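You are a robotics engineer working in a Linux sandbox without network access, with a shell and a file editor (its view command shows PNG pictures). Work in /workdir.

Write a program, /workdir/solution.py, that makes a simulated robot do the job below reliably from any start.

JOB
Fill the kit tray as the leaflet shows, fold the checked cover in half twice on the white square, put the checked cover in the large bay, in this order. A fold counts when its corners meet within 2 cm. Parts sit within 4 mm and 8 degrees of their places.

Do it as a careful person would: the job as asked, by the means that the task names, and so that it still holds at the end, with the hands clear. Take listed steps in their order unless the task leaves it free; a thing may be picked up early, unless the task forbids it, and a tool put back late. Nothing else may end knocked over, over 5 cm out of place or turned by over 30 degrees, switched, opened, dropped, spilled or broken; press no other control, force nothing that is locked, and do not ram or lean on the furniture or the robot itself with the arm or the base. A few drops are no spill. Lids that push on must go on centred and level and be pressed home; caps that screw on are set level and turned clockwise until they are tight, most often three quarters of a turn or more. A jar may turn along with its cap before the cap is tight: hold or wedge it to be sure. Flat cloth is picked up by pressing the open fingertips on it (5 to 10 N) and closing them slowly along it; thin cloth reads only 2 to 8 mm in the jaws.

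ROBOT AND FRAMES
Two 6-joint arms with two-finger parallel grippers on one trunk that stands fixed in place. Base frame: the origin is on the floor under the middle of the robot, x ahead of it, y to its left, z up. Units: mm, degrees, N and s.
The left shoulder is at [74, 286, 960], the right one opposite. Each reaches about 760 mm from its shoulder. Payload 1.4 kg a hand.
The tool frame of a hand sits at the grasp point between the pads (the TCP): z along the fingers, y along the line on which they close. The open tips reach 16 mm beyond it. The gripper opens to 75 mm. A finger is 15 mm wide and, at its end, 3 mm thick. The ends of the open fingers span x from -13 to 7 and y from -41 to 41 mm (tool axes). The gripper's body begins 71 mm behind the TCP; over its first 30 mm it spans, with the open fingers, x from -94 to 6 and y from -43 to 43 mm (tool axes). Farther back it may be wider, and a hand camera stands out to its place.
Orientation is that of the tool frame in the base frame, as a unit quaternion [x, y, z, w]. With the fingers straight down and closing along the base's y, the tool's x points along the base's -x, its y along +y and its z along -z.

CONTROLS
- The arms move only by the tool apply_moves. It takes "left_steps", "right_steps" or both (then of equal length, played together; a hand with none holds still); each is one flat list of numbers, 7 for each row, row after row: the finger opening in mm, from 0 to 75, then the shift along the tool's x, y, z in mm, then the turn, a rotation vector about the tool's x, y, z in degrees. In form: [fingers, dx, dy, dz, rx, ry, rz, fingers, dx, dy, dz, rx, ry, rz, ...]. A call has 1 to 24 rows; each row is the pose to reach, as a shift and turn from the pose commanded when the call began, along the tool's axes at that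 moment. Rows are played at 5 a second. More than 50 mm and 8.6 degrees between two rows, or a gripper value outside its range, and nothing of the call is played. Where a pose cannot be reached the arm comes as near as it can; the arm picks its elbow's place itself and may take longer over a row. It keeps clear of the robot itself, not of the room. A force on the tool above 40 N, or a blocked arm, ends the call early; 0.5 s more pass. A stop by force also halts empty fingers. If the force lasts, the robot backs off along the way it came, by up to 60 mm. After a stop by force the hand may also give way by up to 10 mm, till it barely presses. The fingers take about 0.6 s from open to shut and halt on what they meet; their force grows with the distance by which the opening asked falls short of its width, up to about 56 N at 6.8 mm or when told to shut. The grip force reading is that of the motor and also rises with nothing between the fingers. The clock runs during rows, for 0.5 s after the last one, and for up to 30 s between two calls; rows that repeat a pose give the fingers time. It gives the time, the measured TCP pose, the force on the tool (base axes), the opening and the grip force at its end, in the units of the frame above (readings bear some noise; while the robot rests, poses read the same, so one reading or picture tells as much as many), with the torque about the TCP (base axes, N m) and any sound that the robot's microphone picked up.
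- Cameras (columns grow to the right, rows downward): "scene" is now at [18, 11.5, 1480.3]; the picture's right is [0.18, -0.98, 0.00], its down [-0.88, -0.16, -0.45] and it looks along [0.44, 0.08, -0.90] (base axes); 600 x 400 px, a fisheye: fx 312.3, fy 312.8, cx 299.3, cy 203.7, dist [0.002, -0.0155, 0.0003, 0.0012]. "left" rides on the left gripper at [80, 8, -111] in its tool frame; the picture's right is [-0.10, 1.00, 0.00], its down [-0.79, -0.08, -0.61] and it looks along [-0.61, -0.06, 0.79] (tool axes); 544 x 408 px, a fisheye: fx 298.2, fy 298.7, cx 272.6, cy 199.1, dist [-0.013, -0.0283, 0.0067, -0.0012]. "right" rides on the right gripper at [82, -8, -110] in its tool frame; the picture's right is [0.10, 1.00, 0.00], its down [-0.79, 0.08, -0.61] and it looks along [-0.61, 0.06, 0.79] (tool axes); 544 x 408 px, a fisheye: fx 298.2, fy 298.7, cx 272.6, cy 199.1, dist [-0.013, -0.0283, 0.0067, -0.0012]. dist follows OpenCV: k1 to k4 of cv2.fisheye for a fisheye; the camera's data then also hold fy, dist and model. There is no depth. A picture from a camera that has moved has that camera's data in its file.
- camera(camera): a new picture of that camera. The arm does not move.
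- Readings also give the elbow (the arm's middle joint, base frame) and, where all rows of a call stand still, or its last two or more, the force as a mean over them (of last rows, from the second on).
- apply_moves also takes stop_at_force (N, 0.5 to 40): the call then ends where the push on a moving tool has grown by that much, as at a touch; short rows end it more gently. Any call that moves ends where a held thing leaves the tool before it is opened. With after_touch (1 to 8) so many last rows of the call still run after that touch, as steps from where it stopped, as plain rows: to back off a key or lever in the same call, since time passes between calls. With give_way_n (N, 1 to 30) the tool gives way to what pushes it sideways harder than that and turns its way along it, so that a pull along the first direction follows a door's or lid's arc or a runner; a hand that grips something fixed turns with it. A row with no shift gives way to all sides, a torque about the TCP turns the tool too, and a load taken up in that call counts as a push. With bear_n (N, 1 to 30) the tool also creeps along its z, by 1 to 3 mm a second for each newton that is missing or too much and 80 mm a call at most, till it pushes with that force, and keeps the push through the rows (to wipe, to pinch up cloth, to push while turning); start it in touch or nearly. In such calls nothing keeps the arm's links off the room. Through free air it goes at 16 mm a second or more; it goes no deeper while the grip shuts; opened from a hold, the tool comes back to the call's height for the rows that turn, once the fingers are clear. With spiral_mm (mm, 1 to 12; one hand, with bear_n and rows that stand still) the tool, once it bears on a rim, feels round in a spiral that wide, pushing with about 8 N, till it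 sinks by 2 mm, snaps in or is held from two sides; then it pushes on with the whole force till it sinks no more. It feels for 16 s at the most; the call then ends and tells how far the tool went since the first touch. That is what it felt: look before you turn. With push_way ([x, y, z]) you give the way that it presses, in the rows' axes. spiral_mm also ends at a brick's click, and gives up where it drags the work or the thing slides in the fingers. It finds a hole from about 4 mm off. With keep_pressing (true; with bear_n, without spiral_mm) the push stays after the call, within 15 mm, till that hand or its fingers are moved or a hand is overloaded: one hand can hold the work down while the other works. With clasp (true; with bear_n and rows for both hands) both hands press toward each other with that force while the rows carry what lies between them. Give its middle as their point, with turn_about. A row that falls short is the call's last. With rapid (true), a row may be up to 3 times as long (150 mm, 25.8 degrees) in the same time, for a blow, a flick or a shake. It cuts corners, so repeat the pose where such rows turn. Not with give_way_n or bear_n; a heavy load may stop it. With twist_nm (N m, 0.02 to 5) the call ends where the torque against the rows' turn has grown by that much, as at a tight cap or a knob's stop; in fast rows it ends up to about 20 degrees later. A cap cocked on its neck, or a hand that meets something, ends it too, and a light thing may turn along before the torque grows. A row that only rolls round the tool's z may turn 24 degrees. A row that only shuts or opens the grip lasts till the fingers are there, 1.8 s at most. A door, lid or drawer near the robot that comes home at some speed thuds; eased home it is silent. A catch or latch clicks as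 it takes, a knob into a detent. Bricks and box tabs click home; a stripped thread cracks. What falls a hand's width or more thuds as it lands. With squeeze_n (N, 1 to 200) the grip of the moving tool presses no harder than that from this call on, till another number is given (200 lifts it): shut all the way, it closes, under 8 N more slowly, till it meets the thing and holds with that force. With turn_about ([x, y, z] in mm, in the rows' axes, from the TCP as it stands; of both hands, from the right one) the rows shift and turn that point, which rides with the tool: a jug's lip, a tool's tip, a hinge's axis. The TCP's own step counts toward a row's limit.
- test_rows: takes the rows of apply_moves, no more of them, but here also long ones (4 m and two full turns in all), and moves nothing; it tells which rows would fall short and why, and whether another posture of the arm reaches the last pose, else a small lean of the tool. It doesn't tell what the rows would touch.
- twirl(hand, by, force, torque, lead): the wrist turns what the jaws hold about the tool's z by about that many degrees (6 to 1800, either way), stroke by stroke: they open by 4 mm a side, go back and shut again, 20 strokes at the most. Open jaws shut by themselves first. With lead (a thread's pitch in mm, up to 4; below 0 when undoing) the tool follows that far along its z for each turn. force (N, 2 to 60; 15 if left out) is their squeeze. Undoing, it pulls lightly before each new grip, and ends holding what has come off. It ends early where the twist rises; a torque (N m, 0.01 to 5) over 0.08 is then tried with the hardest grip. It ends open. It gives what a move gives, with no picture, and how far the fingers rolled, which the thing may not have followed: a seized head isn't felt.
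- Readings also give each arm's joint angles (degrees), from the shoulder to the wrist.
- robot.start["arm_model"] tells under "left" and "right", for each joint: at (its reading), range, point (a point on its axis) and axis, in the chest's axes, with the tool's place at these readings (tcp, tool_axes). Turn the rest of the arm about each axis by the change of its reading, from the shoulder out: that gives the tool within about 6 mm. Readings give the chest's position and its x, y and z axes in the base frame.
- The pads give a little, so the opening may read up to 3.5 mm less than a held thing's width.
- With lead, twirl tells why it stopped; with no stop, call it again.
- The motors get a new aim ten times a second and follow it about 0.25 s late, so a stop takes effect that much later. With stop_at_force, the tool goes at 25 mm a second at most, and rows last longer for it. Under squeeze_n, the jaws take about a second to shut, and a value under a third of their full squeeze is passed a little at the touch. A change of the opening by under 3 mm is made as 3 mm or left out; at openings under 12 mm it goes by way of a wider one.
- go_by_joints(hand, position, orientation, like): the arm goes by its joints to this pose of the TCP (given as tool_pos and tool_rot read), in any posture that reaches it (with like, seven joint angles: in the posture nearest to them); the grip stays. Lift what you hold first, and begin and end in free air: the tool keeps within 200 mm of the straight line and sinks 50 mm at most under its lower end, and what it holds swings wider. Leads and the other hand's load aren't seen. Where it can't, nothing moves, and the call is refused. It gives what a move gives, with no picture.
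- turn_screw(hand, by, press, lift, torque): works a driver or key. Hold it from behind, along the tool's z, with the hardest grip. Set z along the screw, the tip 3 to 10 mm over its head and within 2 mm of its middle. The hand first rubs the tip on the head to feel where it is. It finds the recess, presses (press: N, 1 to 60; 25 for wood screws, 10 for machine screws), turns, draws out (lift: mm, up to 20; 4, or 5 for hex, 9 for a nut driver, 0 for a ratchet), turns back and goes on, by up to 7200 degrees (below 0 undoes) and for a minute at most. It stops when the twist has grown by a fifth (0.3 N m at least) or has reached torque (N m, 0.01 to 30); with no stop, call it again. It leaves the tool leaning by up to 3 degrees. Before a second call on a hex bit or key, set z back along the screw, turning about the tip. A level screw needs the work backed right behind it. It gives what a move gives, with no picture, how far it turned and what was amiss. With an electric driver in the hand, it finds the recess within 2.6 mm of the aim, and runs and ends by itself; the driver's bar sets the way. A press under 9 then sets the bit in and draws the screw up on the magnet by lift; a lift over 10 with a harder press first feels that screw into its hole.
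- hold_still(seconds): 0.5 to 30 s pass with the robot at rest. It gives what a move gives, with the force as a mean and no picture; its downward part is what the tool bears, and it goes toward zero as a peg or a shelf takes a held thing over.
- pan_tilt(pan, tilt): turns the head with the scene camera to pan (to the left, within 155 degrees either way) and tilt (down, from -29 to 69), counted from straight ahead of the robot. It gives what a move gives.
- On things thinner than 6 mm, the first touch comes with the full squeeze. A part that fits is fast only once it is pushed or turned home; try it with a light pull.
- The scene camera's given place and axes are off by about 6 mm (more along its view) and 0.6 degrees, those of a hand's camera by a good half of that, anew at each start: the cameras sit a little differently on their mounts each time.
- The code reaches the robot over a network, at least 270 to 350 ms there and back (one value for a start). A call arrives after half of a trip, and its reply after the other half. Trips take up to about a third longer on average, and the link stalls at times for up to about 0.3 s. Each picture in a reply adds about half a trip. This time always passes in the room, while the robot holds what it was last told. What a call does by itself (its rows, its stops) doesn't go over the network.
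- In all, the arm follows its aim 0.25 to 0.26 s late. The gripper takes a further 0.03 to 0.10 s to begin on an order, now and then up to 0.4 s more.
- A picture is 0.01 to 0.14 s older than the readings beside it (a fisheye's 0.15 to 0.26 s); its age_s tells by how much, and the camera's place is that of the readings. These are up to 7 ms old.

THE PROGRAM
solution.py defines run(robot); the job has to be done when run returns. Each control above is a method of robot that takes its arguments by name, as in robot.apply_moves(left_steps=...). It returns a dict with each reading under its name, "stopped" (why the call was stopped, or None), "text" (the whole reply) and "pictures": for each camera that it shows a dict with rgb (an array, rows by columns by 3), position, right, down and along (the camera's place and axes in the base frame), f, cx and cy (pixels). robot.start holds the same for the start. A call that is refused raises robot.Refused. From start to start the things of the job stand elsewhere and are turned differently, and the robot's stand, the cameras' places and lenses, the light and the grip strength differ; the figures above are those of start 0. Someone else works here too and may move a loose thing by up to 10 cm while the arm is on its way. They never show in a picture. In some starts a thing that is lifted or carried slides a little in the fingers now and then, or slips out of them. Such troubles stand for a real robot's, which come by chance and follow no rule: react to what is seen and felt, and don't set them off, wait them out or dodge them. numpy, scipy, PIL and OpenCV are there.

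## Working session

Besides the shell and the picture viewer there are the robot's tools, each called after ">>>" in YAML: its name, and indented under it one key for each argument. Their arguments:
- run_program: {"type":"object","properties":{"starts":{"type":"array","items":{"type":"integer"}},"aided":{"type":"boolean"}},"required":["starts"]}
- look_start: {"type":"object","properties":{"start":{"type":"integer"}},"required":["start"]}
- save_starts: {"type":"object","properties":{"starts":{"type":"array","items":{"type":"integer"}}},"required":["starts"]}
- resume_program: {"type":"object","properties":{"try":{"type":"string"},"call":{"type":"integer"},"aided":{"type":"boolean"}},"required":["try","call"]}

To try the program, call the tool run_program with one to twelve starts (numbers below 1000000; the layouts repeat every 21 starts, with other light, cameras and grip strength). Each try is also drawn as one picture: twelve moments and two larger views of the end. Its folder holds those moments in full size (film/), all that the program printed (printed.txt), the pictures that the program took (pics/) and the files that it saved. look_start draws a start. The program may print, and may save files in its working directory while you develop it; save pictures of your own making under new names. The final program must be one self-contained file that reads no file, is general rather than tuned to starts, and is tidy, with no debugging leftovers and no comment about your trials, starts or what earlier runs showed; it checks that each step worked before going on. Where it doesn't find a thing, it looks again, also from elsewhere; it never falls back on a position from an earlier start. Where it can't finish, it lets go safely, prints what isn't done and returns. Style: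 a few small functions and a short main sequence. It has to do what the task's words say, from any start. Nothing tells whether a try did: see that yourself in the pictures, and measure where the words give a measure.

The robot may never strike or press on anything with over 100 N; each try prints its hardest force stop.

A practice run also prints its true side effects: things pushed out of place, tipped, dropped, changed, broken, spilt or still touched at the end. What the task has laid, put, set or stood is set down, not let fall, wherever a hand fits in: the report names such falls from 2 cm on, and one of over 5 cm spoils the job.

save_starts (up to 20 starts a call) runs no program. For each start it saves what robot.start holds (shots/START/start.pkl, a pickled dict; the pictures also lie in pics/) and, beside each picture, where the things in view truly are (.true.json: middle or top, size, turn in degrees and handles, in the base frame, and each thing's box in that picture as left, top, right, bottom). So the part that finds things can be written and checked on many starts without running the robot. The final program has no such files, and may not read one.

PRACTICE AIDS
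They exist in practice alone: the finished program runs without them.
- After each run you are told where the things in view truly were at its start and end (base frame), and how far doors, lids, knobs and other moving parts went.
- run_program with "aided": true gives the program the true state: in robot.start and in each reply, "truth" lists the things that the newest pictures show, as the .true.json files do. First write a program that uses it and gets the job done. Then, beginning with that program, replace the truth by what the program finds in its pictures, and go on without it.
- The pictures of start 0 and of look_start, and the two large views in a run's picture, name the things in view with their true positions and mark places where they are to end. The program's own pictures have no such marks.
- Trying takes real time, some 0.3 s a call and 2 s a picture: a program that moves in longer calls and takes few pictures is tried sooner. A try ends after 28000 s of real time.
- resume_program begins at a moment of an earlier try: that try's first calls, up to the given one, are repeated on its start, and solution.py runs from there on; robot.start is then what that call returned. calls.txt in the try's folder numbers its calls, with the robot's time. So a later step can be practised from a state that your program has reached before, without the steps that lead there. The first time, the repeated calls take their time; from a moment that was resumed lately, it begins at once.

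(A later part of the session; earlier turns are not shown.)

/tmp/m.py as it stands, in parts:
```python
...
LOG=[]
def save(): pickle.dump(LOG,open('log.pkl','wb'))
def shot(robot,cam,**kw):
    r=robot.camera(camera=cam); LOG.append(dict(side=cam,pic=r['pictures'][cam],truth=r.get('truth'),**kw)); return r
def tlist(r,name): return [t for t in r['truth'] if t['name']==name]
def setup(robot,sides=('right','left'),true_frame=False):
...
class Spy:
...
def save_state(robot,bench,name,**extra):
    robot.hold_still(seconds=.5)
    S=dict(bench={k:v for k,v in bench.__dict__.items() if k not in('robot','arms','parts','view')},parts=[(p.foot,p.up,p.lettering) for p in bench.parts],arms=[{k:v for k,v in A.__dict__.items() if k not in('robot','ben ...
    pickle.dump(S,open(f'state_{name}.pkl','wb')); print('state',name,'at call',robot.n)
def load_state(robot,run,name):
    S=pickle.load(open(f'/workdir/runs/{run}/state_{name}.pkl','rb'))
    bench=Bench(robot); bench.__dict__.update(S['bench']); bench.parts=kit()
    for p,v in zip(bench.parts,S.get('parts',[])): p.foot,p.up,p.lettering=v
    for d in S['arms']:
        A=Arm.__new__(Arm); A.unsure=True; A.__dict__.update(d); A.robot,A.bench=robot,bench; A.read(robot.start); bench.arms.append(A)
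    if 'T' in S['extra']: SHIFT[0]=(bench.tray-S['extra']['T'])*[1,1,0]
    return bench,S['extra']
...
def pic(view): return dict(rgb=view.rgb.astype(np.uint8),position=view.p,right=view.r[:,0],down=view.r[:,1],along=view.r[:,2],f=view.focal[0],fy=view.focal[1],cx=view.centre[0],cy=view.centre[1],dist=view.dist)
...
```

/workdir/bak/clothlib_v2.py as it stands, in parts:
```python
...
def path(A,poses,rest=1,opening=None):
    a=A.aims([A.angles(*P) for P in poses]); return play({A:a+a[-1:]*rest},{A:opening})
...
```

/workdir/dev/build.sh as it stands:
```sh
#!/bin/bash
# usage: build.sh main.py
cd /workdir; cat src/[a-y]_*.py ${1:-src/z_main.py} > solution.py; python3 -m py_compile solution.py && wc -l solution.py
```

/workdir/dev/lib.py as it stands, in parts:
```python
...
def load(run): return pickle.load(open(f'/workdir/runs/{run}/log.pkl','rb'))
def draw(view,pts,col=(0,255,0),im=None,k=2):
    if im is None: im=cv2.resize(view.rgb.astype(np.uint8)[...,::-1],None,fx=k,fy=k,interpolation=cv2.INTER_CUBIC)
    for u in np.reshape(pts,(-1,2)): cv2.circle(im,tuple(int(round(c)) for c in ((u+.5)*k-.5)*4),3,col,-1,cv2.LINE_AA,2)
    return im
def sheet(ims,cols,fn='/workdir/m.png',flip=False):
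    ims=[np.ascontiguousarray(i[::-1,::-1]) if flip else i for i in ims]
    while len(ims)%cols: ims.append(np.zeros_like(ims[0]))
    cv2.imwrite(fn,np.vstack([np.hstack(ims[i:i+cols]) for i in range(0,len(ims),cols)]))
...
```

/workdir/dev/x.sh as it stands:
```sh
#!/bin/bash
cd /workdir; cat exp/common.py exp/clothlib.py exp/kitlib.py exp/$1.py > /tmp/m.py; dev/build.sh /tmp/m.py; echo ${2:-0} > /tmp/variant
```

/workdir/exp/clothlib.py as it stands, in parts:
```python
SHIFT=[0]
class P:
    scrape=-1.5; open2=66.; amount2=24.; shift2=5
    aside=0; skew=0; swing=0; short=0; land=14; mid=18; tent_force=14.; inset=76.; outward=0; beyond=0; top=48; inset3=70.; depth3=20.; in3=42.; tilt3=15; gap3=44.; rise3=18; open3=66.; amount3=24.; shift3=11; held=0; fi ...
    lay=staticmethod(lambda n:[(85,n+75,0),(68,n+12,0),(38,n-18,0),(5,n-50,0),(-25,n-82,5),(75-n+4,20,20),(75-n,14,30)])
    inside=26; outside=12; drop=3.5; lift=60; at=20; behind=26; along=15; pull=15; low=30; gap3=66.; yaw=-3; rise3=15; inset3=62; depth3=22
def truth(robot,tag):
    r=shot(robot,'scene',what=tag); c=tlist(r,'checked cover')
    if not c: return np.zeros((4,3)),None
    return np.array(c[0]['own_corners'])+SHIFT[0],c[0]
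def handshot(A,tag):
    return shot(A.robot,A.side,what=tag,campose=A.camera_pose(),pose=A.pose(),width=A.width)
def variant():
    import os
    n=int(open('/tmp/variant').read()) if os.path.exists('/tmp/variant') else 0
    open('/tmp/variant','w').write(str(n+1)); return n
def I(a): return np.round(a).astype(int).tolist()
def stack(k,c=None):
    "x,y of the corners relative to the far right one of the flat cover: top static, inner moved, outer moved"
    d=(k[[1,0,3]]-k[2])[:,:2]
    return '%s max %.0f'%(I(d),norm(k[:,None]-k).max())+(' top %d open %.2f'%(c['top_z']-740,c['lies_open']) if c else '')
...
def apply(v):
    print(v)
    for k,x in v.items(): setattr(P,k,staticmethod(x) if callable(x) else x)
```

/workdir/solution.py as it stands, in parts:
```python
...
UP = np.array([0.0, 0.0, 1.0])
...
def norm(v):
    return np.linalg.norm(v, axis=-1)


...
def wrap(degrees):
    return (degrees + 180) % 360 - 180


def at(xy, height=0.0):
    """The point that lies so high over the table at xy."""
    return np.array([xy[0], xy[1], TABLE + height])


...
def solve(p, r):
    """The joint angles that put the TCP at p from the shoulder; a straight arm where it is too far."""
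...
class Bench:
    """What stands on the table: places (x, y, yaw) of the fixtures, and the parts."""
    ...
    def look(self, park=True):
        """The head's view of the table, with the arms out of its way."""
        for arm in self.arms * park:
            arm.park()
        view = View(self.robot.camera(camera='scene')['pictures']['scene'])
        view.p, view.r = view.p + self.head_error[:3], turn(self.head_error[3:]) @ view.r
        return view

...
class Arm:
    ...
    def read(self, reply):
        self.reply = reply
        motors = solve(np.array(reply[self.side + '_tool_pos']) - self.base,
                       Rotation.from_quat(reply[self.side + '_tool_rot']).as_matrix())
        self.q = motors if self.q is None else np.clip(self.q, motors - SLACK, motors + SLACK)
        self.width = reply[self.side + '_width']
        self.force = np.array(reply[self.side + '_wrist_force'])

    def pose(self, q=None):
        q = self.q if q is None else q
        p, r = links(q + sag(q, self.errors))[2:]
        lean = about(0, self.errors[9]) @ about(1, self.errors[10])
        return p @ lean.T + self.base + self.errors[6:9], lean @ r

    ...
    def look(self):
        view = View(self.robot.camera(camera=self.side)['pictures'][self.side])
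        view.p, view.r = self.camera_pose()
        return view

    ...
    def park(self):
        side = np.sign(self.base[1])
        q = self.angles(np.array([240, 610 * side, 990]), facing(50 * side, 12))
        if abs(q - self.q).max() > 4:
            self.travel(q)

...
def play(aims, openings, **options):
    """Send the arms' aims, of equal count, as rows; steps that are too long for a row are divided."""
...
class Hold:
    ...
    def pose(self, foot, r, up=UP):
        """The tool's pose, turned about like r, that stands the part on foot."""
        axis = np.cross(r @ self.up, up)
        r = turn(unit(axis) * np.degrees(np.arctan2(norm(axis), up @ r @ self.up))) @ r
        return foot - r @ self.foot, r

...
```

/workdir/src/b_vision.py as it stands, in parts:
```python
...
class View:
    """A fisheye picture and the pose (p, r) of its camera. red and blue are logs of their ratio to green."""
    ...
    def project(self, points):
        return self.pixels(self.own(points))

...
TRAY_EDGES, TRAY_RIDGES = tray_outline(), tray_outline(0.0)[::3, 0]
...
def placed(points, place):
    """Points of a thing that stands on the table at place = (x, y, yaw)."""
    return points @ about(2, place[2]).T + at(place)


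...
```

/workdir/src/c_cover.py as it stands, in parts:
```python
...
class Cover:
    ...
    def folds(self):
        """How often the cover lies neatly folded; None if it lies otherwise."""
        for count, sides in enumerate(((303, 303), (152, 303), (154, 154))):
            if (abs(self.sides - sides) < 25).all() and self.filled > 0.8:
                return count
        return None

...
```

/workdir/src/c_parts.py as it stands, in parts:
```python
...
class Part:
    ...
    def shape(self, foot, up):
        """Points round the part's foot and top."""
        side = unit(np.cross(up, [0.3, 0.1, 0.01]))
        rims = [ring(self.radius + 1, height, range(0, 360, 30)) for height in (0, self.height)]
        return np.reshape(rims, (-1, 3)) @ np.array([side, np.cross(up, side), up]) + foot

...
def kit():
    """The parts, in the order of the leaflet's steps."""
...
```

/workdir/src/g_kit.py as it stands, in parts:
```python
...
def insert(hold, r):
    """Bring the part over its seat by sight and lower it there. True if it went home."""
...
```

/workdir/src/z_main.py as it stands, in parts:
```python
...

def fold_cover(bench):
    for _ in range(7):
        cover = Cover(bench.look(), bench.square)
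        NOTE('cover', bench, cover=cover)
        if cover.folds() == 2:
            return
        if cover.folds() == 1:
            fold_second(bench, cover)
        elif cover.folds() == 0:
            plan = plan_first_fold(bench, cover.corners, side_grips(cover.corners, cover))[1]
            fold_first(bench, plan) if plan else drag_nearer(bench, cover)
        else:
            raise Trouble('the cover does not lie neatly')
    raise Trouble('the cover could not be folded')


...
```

```bash
cd /workdir; python3 - <<'E'
def sub(f,a,b,n=1):
    s=open(f).read(); assert s.count(a)>=1,(f,a); open(f,'w').write(s.replace(a,b,n))
sub('src/z_main.py',"def fold_cover(bench):\n","def fold_cover(bench):\n    play({arm: [solve(*arm.sent)] for arm in bench.arms}, {}, squeeze_n=200)\n")
sub('exp/common.py',"def tlist(r,name): return [t for t in r['truth'] if t['name']==name]","def tlist(r,name): return [t for t in r.get('truth') or [] if t['name']==name]")
sub('exp/common.py',"parts=[(p.foot,p.up,p.lettering) for p in bench.parts]","parts=[(p.foot,p.up,p.lettering) for p in bench.parts],seated=[p.seated for p in bench.parts]")
sub('exp/common.py',"    for d in S['arms']:","    for p,v in zip(bench.parts,S.get('seated',[])): p.seated=v\n    for d in S['arms']:")
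sub('exp/clothlib.py',"low=30; gap3=66.; yaw=-3","low=30; gap3=66.; yaw=-3")
E
cat > exp/full.py <<'E'
_kit_note=NOTE
QUIET=[1]
def NOTE(tag,A,**kw):
    if tag=='stage':
        name={3:'ready',2:'filled',1:'folded',0:'end'}[kw['left']]
        if name in('ready','end'):
            A.look(); r=shot(A.robot,'scene',what=name); b=tlist(r,'large bay')
            if b and name=='ready': TT[0]=np.array([*(np.array(b[0]['top'][:2])+[0,65]),0]); SHIFT[0]=(A.tray-TT[0])*[1,1,0]
            c=tlist(r,'checked cover')
            if b and c and name=='end': print('\n=>',stack(np.array(c[0]['own_corners']),c[0]),'in bay',I(np.array(c[0]['corners'])-b[0]['top']))
        if name!='end': print(); save_state(A.robot,A,name,T=TT[0])
    elif tag=='cover':
        c=kw['cover']; k,t=truth(A.robot,'cover')
        print('\ncover',c.folds(),I(c.sides),'%.2f'%c.filled,I((c.middle-at(A.square))[:2]),*([I((k[[0,1]]-k[[3,2]])[:,:2])] if c.folds()==1 else [stack(k,t)] if c.folds()==2 else []),end=' ')
        if c.folds()==1: save_state(A.robot,A,'strip',T=TT[0])
    elif tag=='check':
        p=kw['part']; LOG.append(dict(what=tag,side=A.side,pic=pic(kw['view']),name=p.name,foot=kw['seat'],up=UP,pose=A.pose()))
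        print(' chk %.2f'%kw['score'],I(kw['off']),kw['count'],*([I(wrap(A.bench.tray[2]-90-p.lettering))] if p.labelled else []),end='')
    elif tag=='off': LOG[-1]['off']=kw; print(' |',*I(kw['off']),end='')
    elif tag=='released':
        r=handshot(A,tag); LOG[-1]['name']=kw['part'].name; c=[t for t in r.get('truth') or [] if t['name'].split()[-1]==kw['part'].name.split()[-1] and 'centre' in t]; c=min(c,key=lambda t:norm(t['centre']-kw['part'].foot)) if c else {}; print(' home',int(kw['home']),I(c.get('foot_top_z',[0])[0]),end='')
    elif QUIET[0] and tag in('peek','mouth','tent2','pulled','over','in','peek3','in3','on3','held3','hang3','mid3','laid3'): 
        r=handshot(A,tag); LOG[-1]['kw']=kw
    elif QUIET[0] and tag in('shut2','shut3'): r=handshot(A,tag); LOG[-1]['kw']=kw; print(tag,A.width,end=' ')
    else: _kit_note(tag,A,**kw)
TT=[np.zeros(3)]
STAGES=dict(ready=1,filled=2,strip=2,folded=3)
def run(robot):
  try:
    robot=Spy(robot); steps=[set_up,fill_tray,fold_cover,stow_cover]; first=0
    if robot.start['t']>1:
        import json
        run_,name,last,a=eval(open('/tmp/resume').read())[variant()]; a and apply(a)
        bench,X=load_state(robot,run_,name); TT[0]=X['T']; first=STAGES[name]
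    else: bench=Bench(robot); last=4
    try:
        for k in range(first,last):
            if k==1 and __import__('os').path.exists('/tmp/nokit'): continue
            steps[k](bench); NOTE('stage',bench,left=3-k)
    except Trouble as e: print('\nSTOPPED',e)
    for A in bench.arms: A.park()
    print('calls',robot.n)
  finally: save()
E
cat > dev/full.sh <<'E'
#!/bin/bash
cd /workdir; cat src/z_main.py exp/common.py exp/clothlib.py exp/kitlib.py exp/full.py > /tmp/m.py; dev/build.sh /tmp/m.py; echo ${1:-0} > /tmp/variant
E
chmod +x dev/full.sh; dev/full.sh; python3 -m pyflakes solution.py 2>/dev/null | head
```

```text
1841 solution.py
```

>>> run_program:
  starts: [3,5,7]
  aided: true

```text
start 3: the program ran to its end; ended at 979 s after 465 calls; force stops 0; side effects: ck tin is still touched; picture: runs/126_start3/film.png
truly, at the start (base frame, mm): thread spool middle [481.0, -314.0, 768.0], turned 117.0 degrees; thread spool middle [351.0, -341.0, 768.0], turned -93.0 degrees; braid reel middle [497.0, -222.0, 760.0], turned -147.0 degrees; needle tube middle [494.0, 17.0, 769.0], turned -82.0 degrees; button tin middle [566.0, -44.0, 760.0], turned 125.0 degrees; pincushion middle [588.0, -196.0, 763.0], turned -35.0 degrees; checked cover middle [403.0, 288.0, 741.0], its own corners [[196.0, 367.0, 741.0], [320.0, 92.0, 742.0], [599.0, 211.0, 741.0], [475.0, 487.0, 741.0]], 100% lying open; white square top [385.0, 240.0, 740.0], turned -90.0 degrees; large bay top [325.0, -190.0, 745.0], turned -90.0 degrees; kit tray middle [325.0, -125.0, 758.0], turned -90.0 degrees; leaflet middle [727.0, 176.0, 873.0], turned -88.0 degrees
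truly, at the end (base frame, mm): thread spool middle [389.0, -58.0, 773.0], turned 154.0 degrees; thread spool middle [389.0, 4.0, 773.0], turned -53.0 degrees; braid reel middle [326.0, 4.0, 765.0], turned -84.0 degrees; needle tube middle [325.0, -58.0, 774.0], turned -112.0 degrees; button tin middle [239.0, -616.0, 960.0], turned 85.0 degrees; pincushion middle [260.0, -57.0, 767.0], turned -85.0 degrees; checked cover middle [403.0, 288.0, 741.0], its own corners [[196.0, 367.0, 741.0], [320.0, 92.0, 742.0], [599.0, 211.0, 741.0], [475.0, 487.0, 741.0]], 100% lying open; white square top [385.0, 240.0, 740.0], turned -90.0 degrees; large bay top [325.0, -189.0, 745.0], turned -90.0 degrees

state ready at call 56

pink spool cost 1.2 r [12, 0, 40] | -4 3 70 | -2 -3 34 | 0 -1 33 | 0 1 34 | 0 0 34 | 1 0 5 home 1 745 chk 0.76 [0, 0, 1] 149
teal spool cost 1.1 r [12, 0, 50] SLIP -12.1 0.2 10.9 6>32the teal spool is not in the hand; looking again

teal spool cost 1.1 r [12, 0, 50] | 0 3 69 | -1 0 33 | 0 1 33 | 1 1 4 home 1 745 chk 0.79 [0, 0, 2] 114
needle tube cost 1.2 l [16, -30, -60] | -1 1 66 | -1 2 16 | 0 0 19 | 1 -1 3 home 1 745 chk 0.70 [1, 0, 1] 69
braid reel cost 2.1 r [8, 10, 80] | 1 0 71 | -2 -2 31 | -1 0 33 | 1 2 34 | 3 3 34 | 1 1 4 home 1 745 chk 0.73 [1, 0, 1] 110
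pincushion cost 4.6 r [12, 10, -40] SLIP -1.8 -0.2 8.0 6>42 | 4 -5 61 | 0 0 16 | 0 -1 13 | 1 0 16 | 0 0 17 | 0 0 13 | -1 -1 17 | -1 -1 17 | -1 0 17 | 0 0 13 | 1 1 15 | -1 0 16 | 1 -1 16 | 1 -1 17 | 0 0 13 SLIP 2.6 0.1 7.2 24>53 home 0 740
pincushion cost 4.5 r [12, 10, -40] | 1 -2 72 SLIP -0.5 -0.1 -0.9 50>70 | 0 0 19 | 1 0 0 home 1 745 chk 0.33 [1, 0, -1] 65
button tin cost 3.6 r [24, 30, 70]
button tin cost 4.4 r [20, -10, -226] SLIP -4.4 -0.3 -4.2 3>49 | -1 -2 70 | -1 2 14 | 0 1 15 | 0 0 16the tray is not where it was; looking again
 spot button tin 0.19the button tin is not in sight; looking again
 spot button tin 0.15the button tin is not in sight; looking again
 spot button tin 0.20the button tin is not in sight; looking again
 spot button tin 0.17the button tin is not in sight; looking again
 spot button tin 0.16the button tin is not in sight; looking again
 spot button tin 0.18the button tin is not in sight; looking again
 spot button tin 0.17the button tin is not in sight; looking again

STOPPED the button tin could not be seated
calls 465

start 5: the program ran to its end; ended at 700 s after 305 calls; force stops 0; side effects: none; picture: runs/126_start5/film.png
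truly, at the start (base frame, mm): thread spool middle [564.0, -360.0, 768.0], turned 134.0 degrees; thread spool middle [559.0, -236.0, 768.0], turned -39.0 degrees; braid reel middle [644.0, -432.0, 760.0], turned 81.0 degrees; needle tube middle [513.0, -106.0, 769.0], turned -49.0 degrees; button tin middle [588.0, -77.0, 760.0], turned 104.0 degrees; pincushion middle [765.0, -247.0, 763.0], turned 34.0 degrees; checked cover middle [454.0, 188.0, 741.0], its own corners [[263.0, 300.0, 741.0], [340.0, 8.0, 742.0], [635.0, 80.0, 741.0], [557.0, 372.0, 741.0]], 100% lying open; white square top [435.0, 140.0, 740.0], turned -90.0 degrees; large bay top [375.0, -290.0, 745.0], turned -90.0 degrees; kit tray middle [375.0, -225.0, 758.0], turned -90.0 degrees
truly, at the end (base frame, mm): thread spool middle [440.0, -158.0, 773.0], turned 154.0 degrees; thread spool middle [439.0, -96.0, 773.0], turned -16.0 degrees; braid reel middle [376.0, -97.0, 765.0], turned 154.0 degrees; needle tube middle [374.0, -159.0, 774.0], turned -30.0 degrees; button tin middle [588.0, -77.0, 760.0], turned 104.0 degrees; pincushion middle [765.0, -247.0, 763.0], turned 34.0 degrees; checked cover middle [454.0, 188.0, 741.0], its own corners [[263.0, 300.0, 741.0], [340.0, 8.0, 742.0], [635.0, 80.0, 741.0], [557.0, 372.0, 741.0]], 100% lying open; white square top [435.0, 140.0, 740.0], turned -90.0 degrees; large bay top [375.0, -290.0, 745.0], turned -90.0 degrees; fabric roll middle [380.0, 905.0, 775.0], turned -90.0 degrees; fabric roll middle [455.0, 905.0, 775.0], turned -90.0 degrees

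state ready at call 56

pink spool cost 1.2 r [16, 10, 30] SLIP -0.9 0.0 -1.3 24>91 SLIP 0.1 0.1 1.7 35>113 | -1 -1 65 | 1 0 34 | 1 0 33 | -2 -2 32 | 2 1 34 | 1 1 4 home 1 745 chk 0.86 [-1, 1, 0] 137
teal spool cost 1.2 r [16, -10, 10] | -2 -1 67 | 1 -1 36 | 1 0 33 | 0 0 33 | 2 1 3 home 1 745 chk 0.85 [0, 0, 2] 120
needle tube cost 1.1 r [12, 10, 30] | 1 -2 69 | 0 0 16 SLIP -8.4 0.1 2.6 42>62 | 8 5 1 home 1 745 chk 0.68 [0, 0, 1] 73
braid reel cost 3.3 r [28, -10, 60] SLIP 1.1 0.0 -0.9 65>123 | 0 -2 68 | 0 0 33 | 1 2 4 home 1 745 chk 0.91 [1, 1, 0] 136
pincushion cost 13.6 r [50, 10, -260] spot pincushion 0.12the pincushion is not where it was; looking again

pincushion cost 13.7 r [50, 0, -260] spot pincushion 0.36 spot pincushion 0.13the pincushion is not where it was; looking again

pincushion cost 13.5 r [50, 10, -260] spot pincushion 0.12the pincushion is not where it was; looking again

pincushion cost 13.7 r [50, 0, -260] spot pincushion 0.12the pincushion is not where it was; looking again

pincushion cost 13.6 r [50, 0, -260] spot pincushion 0.11the pincushion is not where it was; looking again

pincushion cost 13.5 r [50, 10, -260] spot pincushion 0.12the pincushion is not where it was; looking again

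pincushion cost 13.5 r [50, 10, -260] spot pincushion 0.14the pincushion is not where it was; looking again

pincushion cost 13.6 r [50, 0, -260] spot pincushion 0.14the pincushion is not where it was; looking again

STOPPED the pincushion could not be seated
calls 305

start 7: the program ran to its end; ended at 652 s after 313 calls; force stops 0; side effects: ck tin is still touched; picture: runs/126_start7/film.png
truly, at the start (base frame, mm): thread spool middle [545.0, -240.0, 768.0], turned 30.0 degrees; thread spool middle [466.0, -67.0, 768.0], turned -92.0 degrees; braid reel middle [522.0, -318.0, 760.0], turned -162.0 degrees; needle tube middle [520.0, -160.0, 769.0], turned -40.0 degrees; button tin middle [519.0, 18.0, 760.0], turned -72.0 degrees; pincushion middle [534.0, -73.0, 763.0], turned 84.0 degrees; checked cover middle [419.0, 254.0, 741.0], its own corners [[271.0, 419.0, 741.0], [255.0, 118.0, 742.0], [557.0, 95.0, 741.0], [574.0, 397.0, 741.0]], 100% lying open; white square top [385.0, 240.0, 740.0], turned -90.0 degrees; large bay top [325.0, -190.0, 745.0], turned -90.0 degrees; kit tray middle [325.0, -125.0, 758.0], turned -90.0 degrees
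truly, at the end (base frame, mm): thread spool middle [389.0, -59.0, 773.0], turned 70.0 degrees; thread spool middle [389.0, 3.0, 773.0], turned -62.0 degrees; braid reel middle [325.0, 3.0, 765.0], turned -72.0 degrees; needle tube middle [325.0, -59.0, 774.0], turned -10.0 degrees; button tin middle [238.0, 614.0, 982.0], turned 22.0 degrees; pincushion middle [261.0, -60.0, 767.0], turned 123.0 degrees; checked cover middle [419.0, 254.0, 741.0], its own corners [[271.0, 419.0, 741.0], [255.0, 118.0, 742.0], [557.0, 95.0, 741.0], [574.0, 397.0, 741.0]], 100% lying open; white square top [385.0, 240.0, 740.0], turned -90.0 degrees; large bay top [325.0, -190.0, 745.0], turned -90.0 degrees

state ready at call 55

pink spool cost 1.3 r [16, 10, 40] | -2 -1 65 | 2 0 33 | 0 0 36 | 1 0 3 home 1 745 chk 0.85 [0, 0, 1] 151
teal spool cost 1.4 r [16, 10, 50] SLIP -0.6 0.3 1.7 63>96 | -1 2 66 | -1 -1 31 | 0 0 36 | 1 1 3 home 1 745 chk 0.85 [0, 0, 1] 114
needle tube cost 1.1 r [16, 10, 40] | 1 0 69 | 0 0 15 SLIP 3.5 -0.1 -1.8 49>81 | 0 0 13 | 1 1 18 | 1 0 17 | 0 0 17 | 1 1 2 home 1 745 chk 0.70 [0, 0, 1] 69
braid reel cost 2.3 r [12, -10, 80] | -3 -1 68 | -1 -2 32 | 0 -1 35 | 0 0 31 | 0 1 2 home 1 745 chk 0.84 [0, 0, 1] 116
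pincushion cost 4.7 r [24, 20, 60] SLIP -3.6 0.2 1.6 48>94 | 6 1 70 | -2 -2 17 | -1 0 17 | 1 2 4 home 1 745 chk 0.31 [1, 0, -2] 80
button tin cost 3.0 l [20, -30, -60]
button tin cost 4.8 l [32, -40, -68] | -1 1 69the tray is not where it was; looking again
 spot button tin 0.00the button tin is not in sight; looking again
 spot button tin 0.00the button tin is not in sight; looking again
 spot button tin 0.00the button tin is not in sight; looking again
 spot button tin 0.00the button tin is not in sight; looking again
 spot button tin 0.00the button tin is not in sight; looking again
 spot button tin 0.00the button tin is not in sight; looking again
 spot button tin 0.00the button tin is not in sight; looking again

STOPPED the button tin could not be seated
calls 313
```

```bash
cd /workdir; cat dev/kshow.py; cat dev/lib.py
```

```text
import sys,os; sys.path.insert(0,'dev')
from t52 import *
if os.path.exists('m.png'): os.remove('m.png')
runs,name,sel=sys.argv[1].split(','),sys.argv[2],eval('np.s_['+sys.argv[3]+']'); cols=int(sys.argv[4]); K={p.name:p for p in kit()}
ims=[]
for run in runs:
    L=[e for e in load(run) if name in e.get('name','')]
    for e in np.array(L)[sel]:
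        v=View(e['pic']); part=K[e['name']]; im=None
        if 'campose' in e: v.p,v.r=e['campose']
        o=np.zeros((0,3))
        if e['what']=='held':
            ax=toward(v,e['foot'],e['up']); o=(np.concatenate([b.outline(v,e['foot'],ax) for b in part.bands])[:,0]@ax.T+e['foot'])[::2]
        im=draw(v,v.project(o),k=2)
        im=np.ascontiguousarray(im[::-1,::-1][260:620,370:730]); cv2.putText(im,'%s %s %s'%(e['what'],e.get('n',''),e.get('width','')),(3,14),0,.5,(255,255,255),1)
        if 'off' in e: cv2.putText(im,str(e['off']['off'].round(1)),(3,30),0,.5,(255,255,255),1)
        ims.append(im)
sheet(ims,cols)
import glob,pickle,sys,time,json
for _f in sorted(glob.glob('/workdir/src/[a-y]_*.py')): exec(compile(open(_f).read(),_f,'exec'))
np.set_printoptions(precision=2,suppress=True,linewidth=200)
def NOTE(*a,**k): pass
def load(run): return pickle.load(open(f'/workdir/runs/{run}/log.pkl','rb'))
def draw(view,pts,col=(0,255,0),im=None,k=2):
    if im is None: im=cv2.resize(view.rgb.astype(np.uint8)[...,::-1],None,fx=k,fy=k,interpolation=cv2.INTER_CUBIC)
    for u in np.reshape(pts,(-1,2)): cv2.circle(im,tuple(int(round(c)) for c in ((u+.5)*k-.5)*4),3,col,-1,cv2.LINE_AA,2)
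    return im
def sheet(ims,cols,fn='/workdir/m.png',flip=False):
    ims=[np.ascontiguousarray(i[::-1,::-1]) if flip else i for i in ims]
    while len(ims)%cols: ims.append(np.zeros_like(ims[0]))
    cv2.imwrite(fn,np.vstack([np.hstack(ims[i:i+cols]) for i in range(0,len(ims),cols)]))
def picture(run,name):
    d=json.load(open(f'/workdir/runs/{run}/pics/{name}.json')); d['rgb']=cv2.imread(f'/workdir/runs/{run}/pics/{name}.png')[...,::-1].copy(); return d
class FakeRobot:
    def __init__(s): s.start=pickle.load(open('/workdir/shots/0/start.pkl','rb'))
class FakePart:
    def __init__(s,xy,r,h): s.a=(*xy,*xy,r,h)
    def post(s): return s.a
def fake(s,filled=True):
    from layouts import layout
    Ly=layout(s); rb=FakeRobot(); b=Bench(rb)
    b.square=np.array([*[t for t in Ly if t['name']=='white square'][0]['top'][:2],0.]); b.tray=b.square+[-60,-365,0]
    lf=[t for t in Ly if t['name']=='leaflet']; b.leaflet=np.array([*lf[0]['centre'][:2],lf[0]['yaw']+90]) if lf else b.square+[330,-90,0]
    if filled: 
        for p in b.parts: p.foot=b.seat(p)
    arms=[Arm(rb,x,b) for x in('left','right')]
    for A in arms: A.errors=A.errors*0
    return b,arms,np.array([t for t in Ly if t['name']=='checked cover'][0]['own_corners']),Ly
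```

```bash
cd /workdir; cat > dev/t71.py <<'E'
import sys; sys.path.insert(0,'dev')
from lib import *
K={p.name:p for p in kit()}
ims=[]
for run,name,what,k in [('126_start3','tin','held',-1),('126_start7','tin','held',-1),('126_start5','pincushion','look',0),('126_start3','teal','held',0)]:
    L=[e for e in load(run) if name in e.get('name','') and e['what']==what]; e=L[k]; v=View(e['pic'])
    print(run,[(round(x['trayfit']['share'],2),x['trayfit']['count']) for x in load(run) if 'trayfit' in x][-14:])
    pts=v.project(placed(TRAY_EDGES[::3,0],e['tray'])) if 'tray' in e else v.project(K[e['name']].shape(e['foot'],UP))
    ims.append(cv2.resize(draw(v,pts,k=2),None,fx=.7,fy=.7,interpolation=cv2.INTER_AREA))
sheet(ims,2,flip=True)
E
rm -f m.png; python3 dev/t71.py
```

```text
126_start3 [(np.float64(0.78), np.int64(258)), (np.float64(0.75), np.int64(247)), (np.float64(0.82), np.int64(277)), (np.float64(0.79), np.int64(264)), (np.float64(0.75), np.int64(242)), (np.float64(0.89), np.int64(367)), (np.float64(0.8), np.int64(306)), (np.float64(0.7), np.int64(227)), (np.float64(0.88), np.int64(371)), (np.float64(0.9), np.int64(139)), (np.float64(0.8), np.int64(93)), (np.float64(0.76), np.int64(86)), (np.float64(0.79), np.int64(93)), (np.float64(0.77), np.int64(77))]
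126_start7 [(np.float64(0.94), np.int64(301)), (np.float64(0.93), np.int64(203)), (np.float64(0.93), np.int64(224)), (np.float64(0.94), np.int64(223)), (np.float64(0.95), np.int64(226)), (np.float64(0.86), np.int64(216)), (np.float64(0.93), np.int64(205)), (np.float64(0.94), np.int64(278)), (np.float64(0.88), np.int64(178)), (np.float64(0.89), np.int64(187)), (np.float64(0.82), np.int64(141)), (np.float64(0.91), np.int64(243)), (np.float64(0.89), np.int64(203)), (np.float64(0.48), np.int64(82))]
126_start5 [(np.float64(0.99), np.int64(183)), (np.float64(0.87), np.int64(162)), (np.float64(0.85), np.int64(158)), (np.float64(0.86), np.int64(161)), (np.float64(0.86), np.int64(182)), (np.float64(1.0), np.int64(170)), (np.float64(0.94), np.int64(381)), (np.float64(0.91), np.int64(319)), (np.float64(0.89), np.int64(313)), (np.float64(0.93), np.int64(341)), (np.float64(0.89), np.int64(149)), (np.float64(0.84), np.int64(175)), (np.float64(0.8), np.int64(185)), (np.float64(0.86), np.int64(127))]
126_start3 [(np.float64(0.78), np.int64(258)), (np.float64(0.75), np.int64(247)), (np.float64(0.82), np.int64(277)), (np.float64(0.79), np.int64(264)), (np.float64(0.75), np.int64(242)), (np.float64(0.89), np.int64(367)), (np.float64(0.8), np.int64(306)), (np.float64(0.7), np.int64(227)), (np.float64(0.88), np.int64(371)), (np.float64(0.9), np.int64(139)), (np.float64(0.8), np.int64(93)), (np.float64(0.76), np.int64(86)), (np.float64(0.79), np.int64(93)), (np.float64(0.77), np.int64(77))]
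```

View /workdir/m.png

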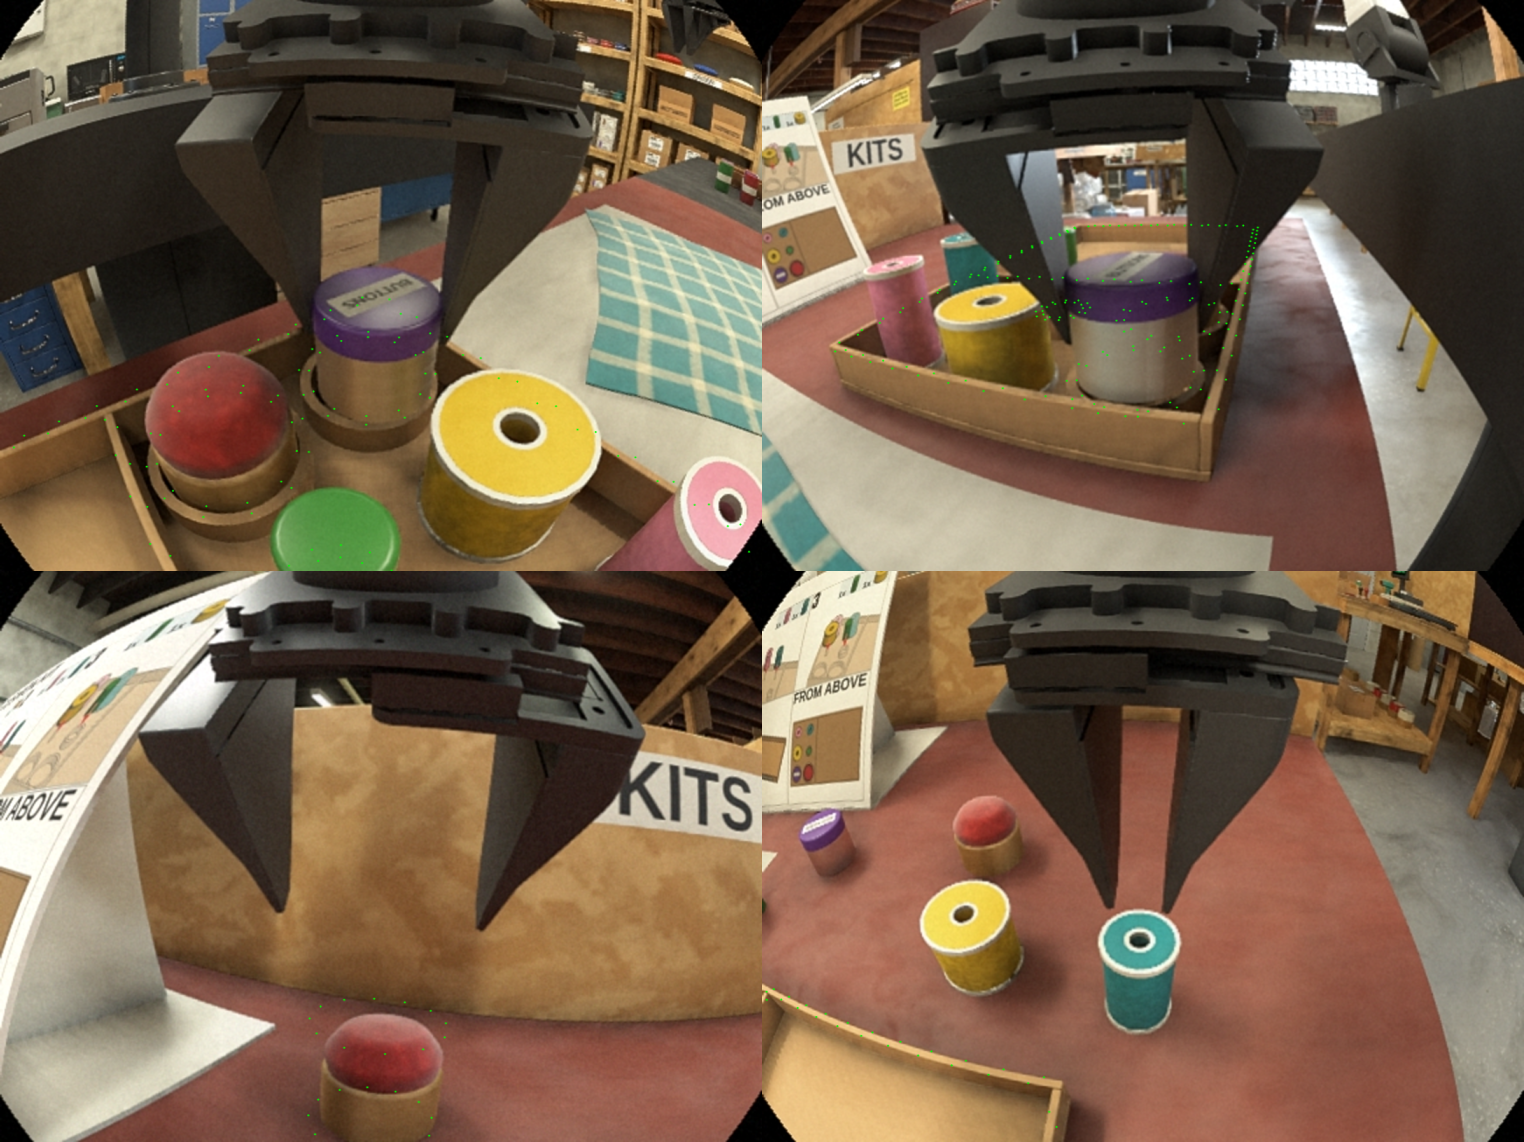

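```bash
cd /workdir; rm -f m.png; python3 dev/kshow.py 126_start3 pincushion '[4,5,7,8,18,19,26,28]' 4; cat dev/t60.py dev/t52.py | head -70
```

```text
import sys,os; sys.path.insert(0,'dev')
from t52 import *
part=kit()[4]; ims=[]; sh=[]
V=[(View(e['pic']),e['foot']*[1,1,0]+TABLE*UP) for run in('105_start0','105_start3') for e in load(run) if e.get('what')=='look' and e['name']=='pincushion'][1:5]
for s in (5,11):
    e=[e for e in load(f'014_start{s}')[1:] if e['t']['name']=='pincushion'][-1]; v=View(e['pic']); v.p,v.r=e['campose']; v.p=v.p-8*UP; V.append((v,e['c']*[1,1,0]+TABLE*UP))
for v,c in V:
    g=patch(c,21,1.5); f=g[part.match(v,g).argmax()]; f0=f
    f,up,share=part.fit(v,f,UP,np.diag([4,4,1,.3,.3,0])[:5]); print((f-f0).round(1),round(share,2))
    ax=toward(v,f,up); o=np.concatenate([b.outline(v,f,ax) for b in part.bands])[:,0]@ax.T+f
    u=(v.project(f+UP*22)*2.5).astype(int); cut=lambda im:np.pad(im,((200,200),(200,200),(0,0)))[u[1]+40:u[1]+360,u[0]+50:u[0]+350][::-1,::-1]
    ims.append(cut(draw(v,v.project(o),k=2.5)))
    s=v.soft@part.bands[1].mix; sh.append(cut(cv2.resize(np.repeat(np.clip(s*2+100,0,255).astype(np.uint8)[...,None],3,2),None,fx=2.5,fy=2.5)))
sheet(ims+sh,6)
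import sys,os; sys.path.insert(0,'dev')
class P: pass
from lib import *
def which(v,t,c):
    K={p.name:p for p in kit()}; n=t['name']
    if n=='thread spool':
        u=v.project(c+UP*40)[None,None]; n='pink spool' if sample(v.red,u)[0,0]>0 else 'teal spool'
    return K.get(n)
def grid(c,reach,step):
    o=np.arange(-reach,reach+.1,step); return c+np.stack(np.meshgrid(o,o,[0]),-1).reshape(-1,3)
if __name__=='__main__':
  rows=[]; R={}
  for s in (0,2,5,10,11,16):
    best={}
    for e in load(f'014_start{s}')[1:]:
        v=View(e['pic']); v.p,v.r=e['campose']; v.p=v.p-8*UP; c=e['c']*[1,1,0]+TABLE*UP; part=which(v,e['t'],c)
        g=grid(c,100,3); t0=time.time(); sc=part.match(v,g); f0=g[sc.argmax()]; t1=time.time()
        foot,up,share=part.fit(v,f0,UP,np.diag([5,5,5,1,1,0])[:5]); foot,up,share=part.fit(v,foot,up,np.diag([5,5,5,1,1,0])[:5],(2,2))
        R.setdefault(part.name,[]).append((s,sc.max(),np.max(sc[norm(g-f0)>40]),share,*(foot-c),*(up[:2]*57),*(foot-f0)[:2]))
        d=norm(v.p-c)
        if part.name not in best or d<best[part.name][0]:
            ax=toward(v,foot,up); o=np.concatenate([b.outline(v,foot,ax) for b in part.bands])[:,0]@ax.T+foot
            im=draw(v,v.project(o),k=3); u=(v.project(foot+UP*part.height/2)*3).astype(int)
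            best[part.name]=d,np.pad(im,((200,200),(200,200),(0,0)))[u[1]+20:u[1]+380,u[0]+50:u[0]+350][::-1,::-1]
    rows+= [best[k][1] if k in best else np.zeros((360,300,3),np.uint8) for k in [p.name for p in kit()]]
  for k,a in R.items(): a=np.array(a); print(k,len(a),'min',a[:,1:4].min(0),'max',a[:,1:4].max(0),'\n  med',np.median(a[:,1:],0),'sd',a[:,4:].std(0))
  print(t1-t0); sheet(rows[:18],6)
```

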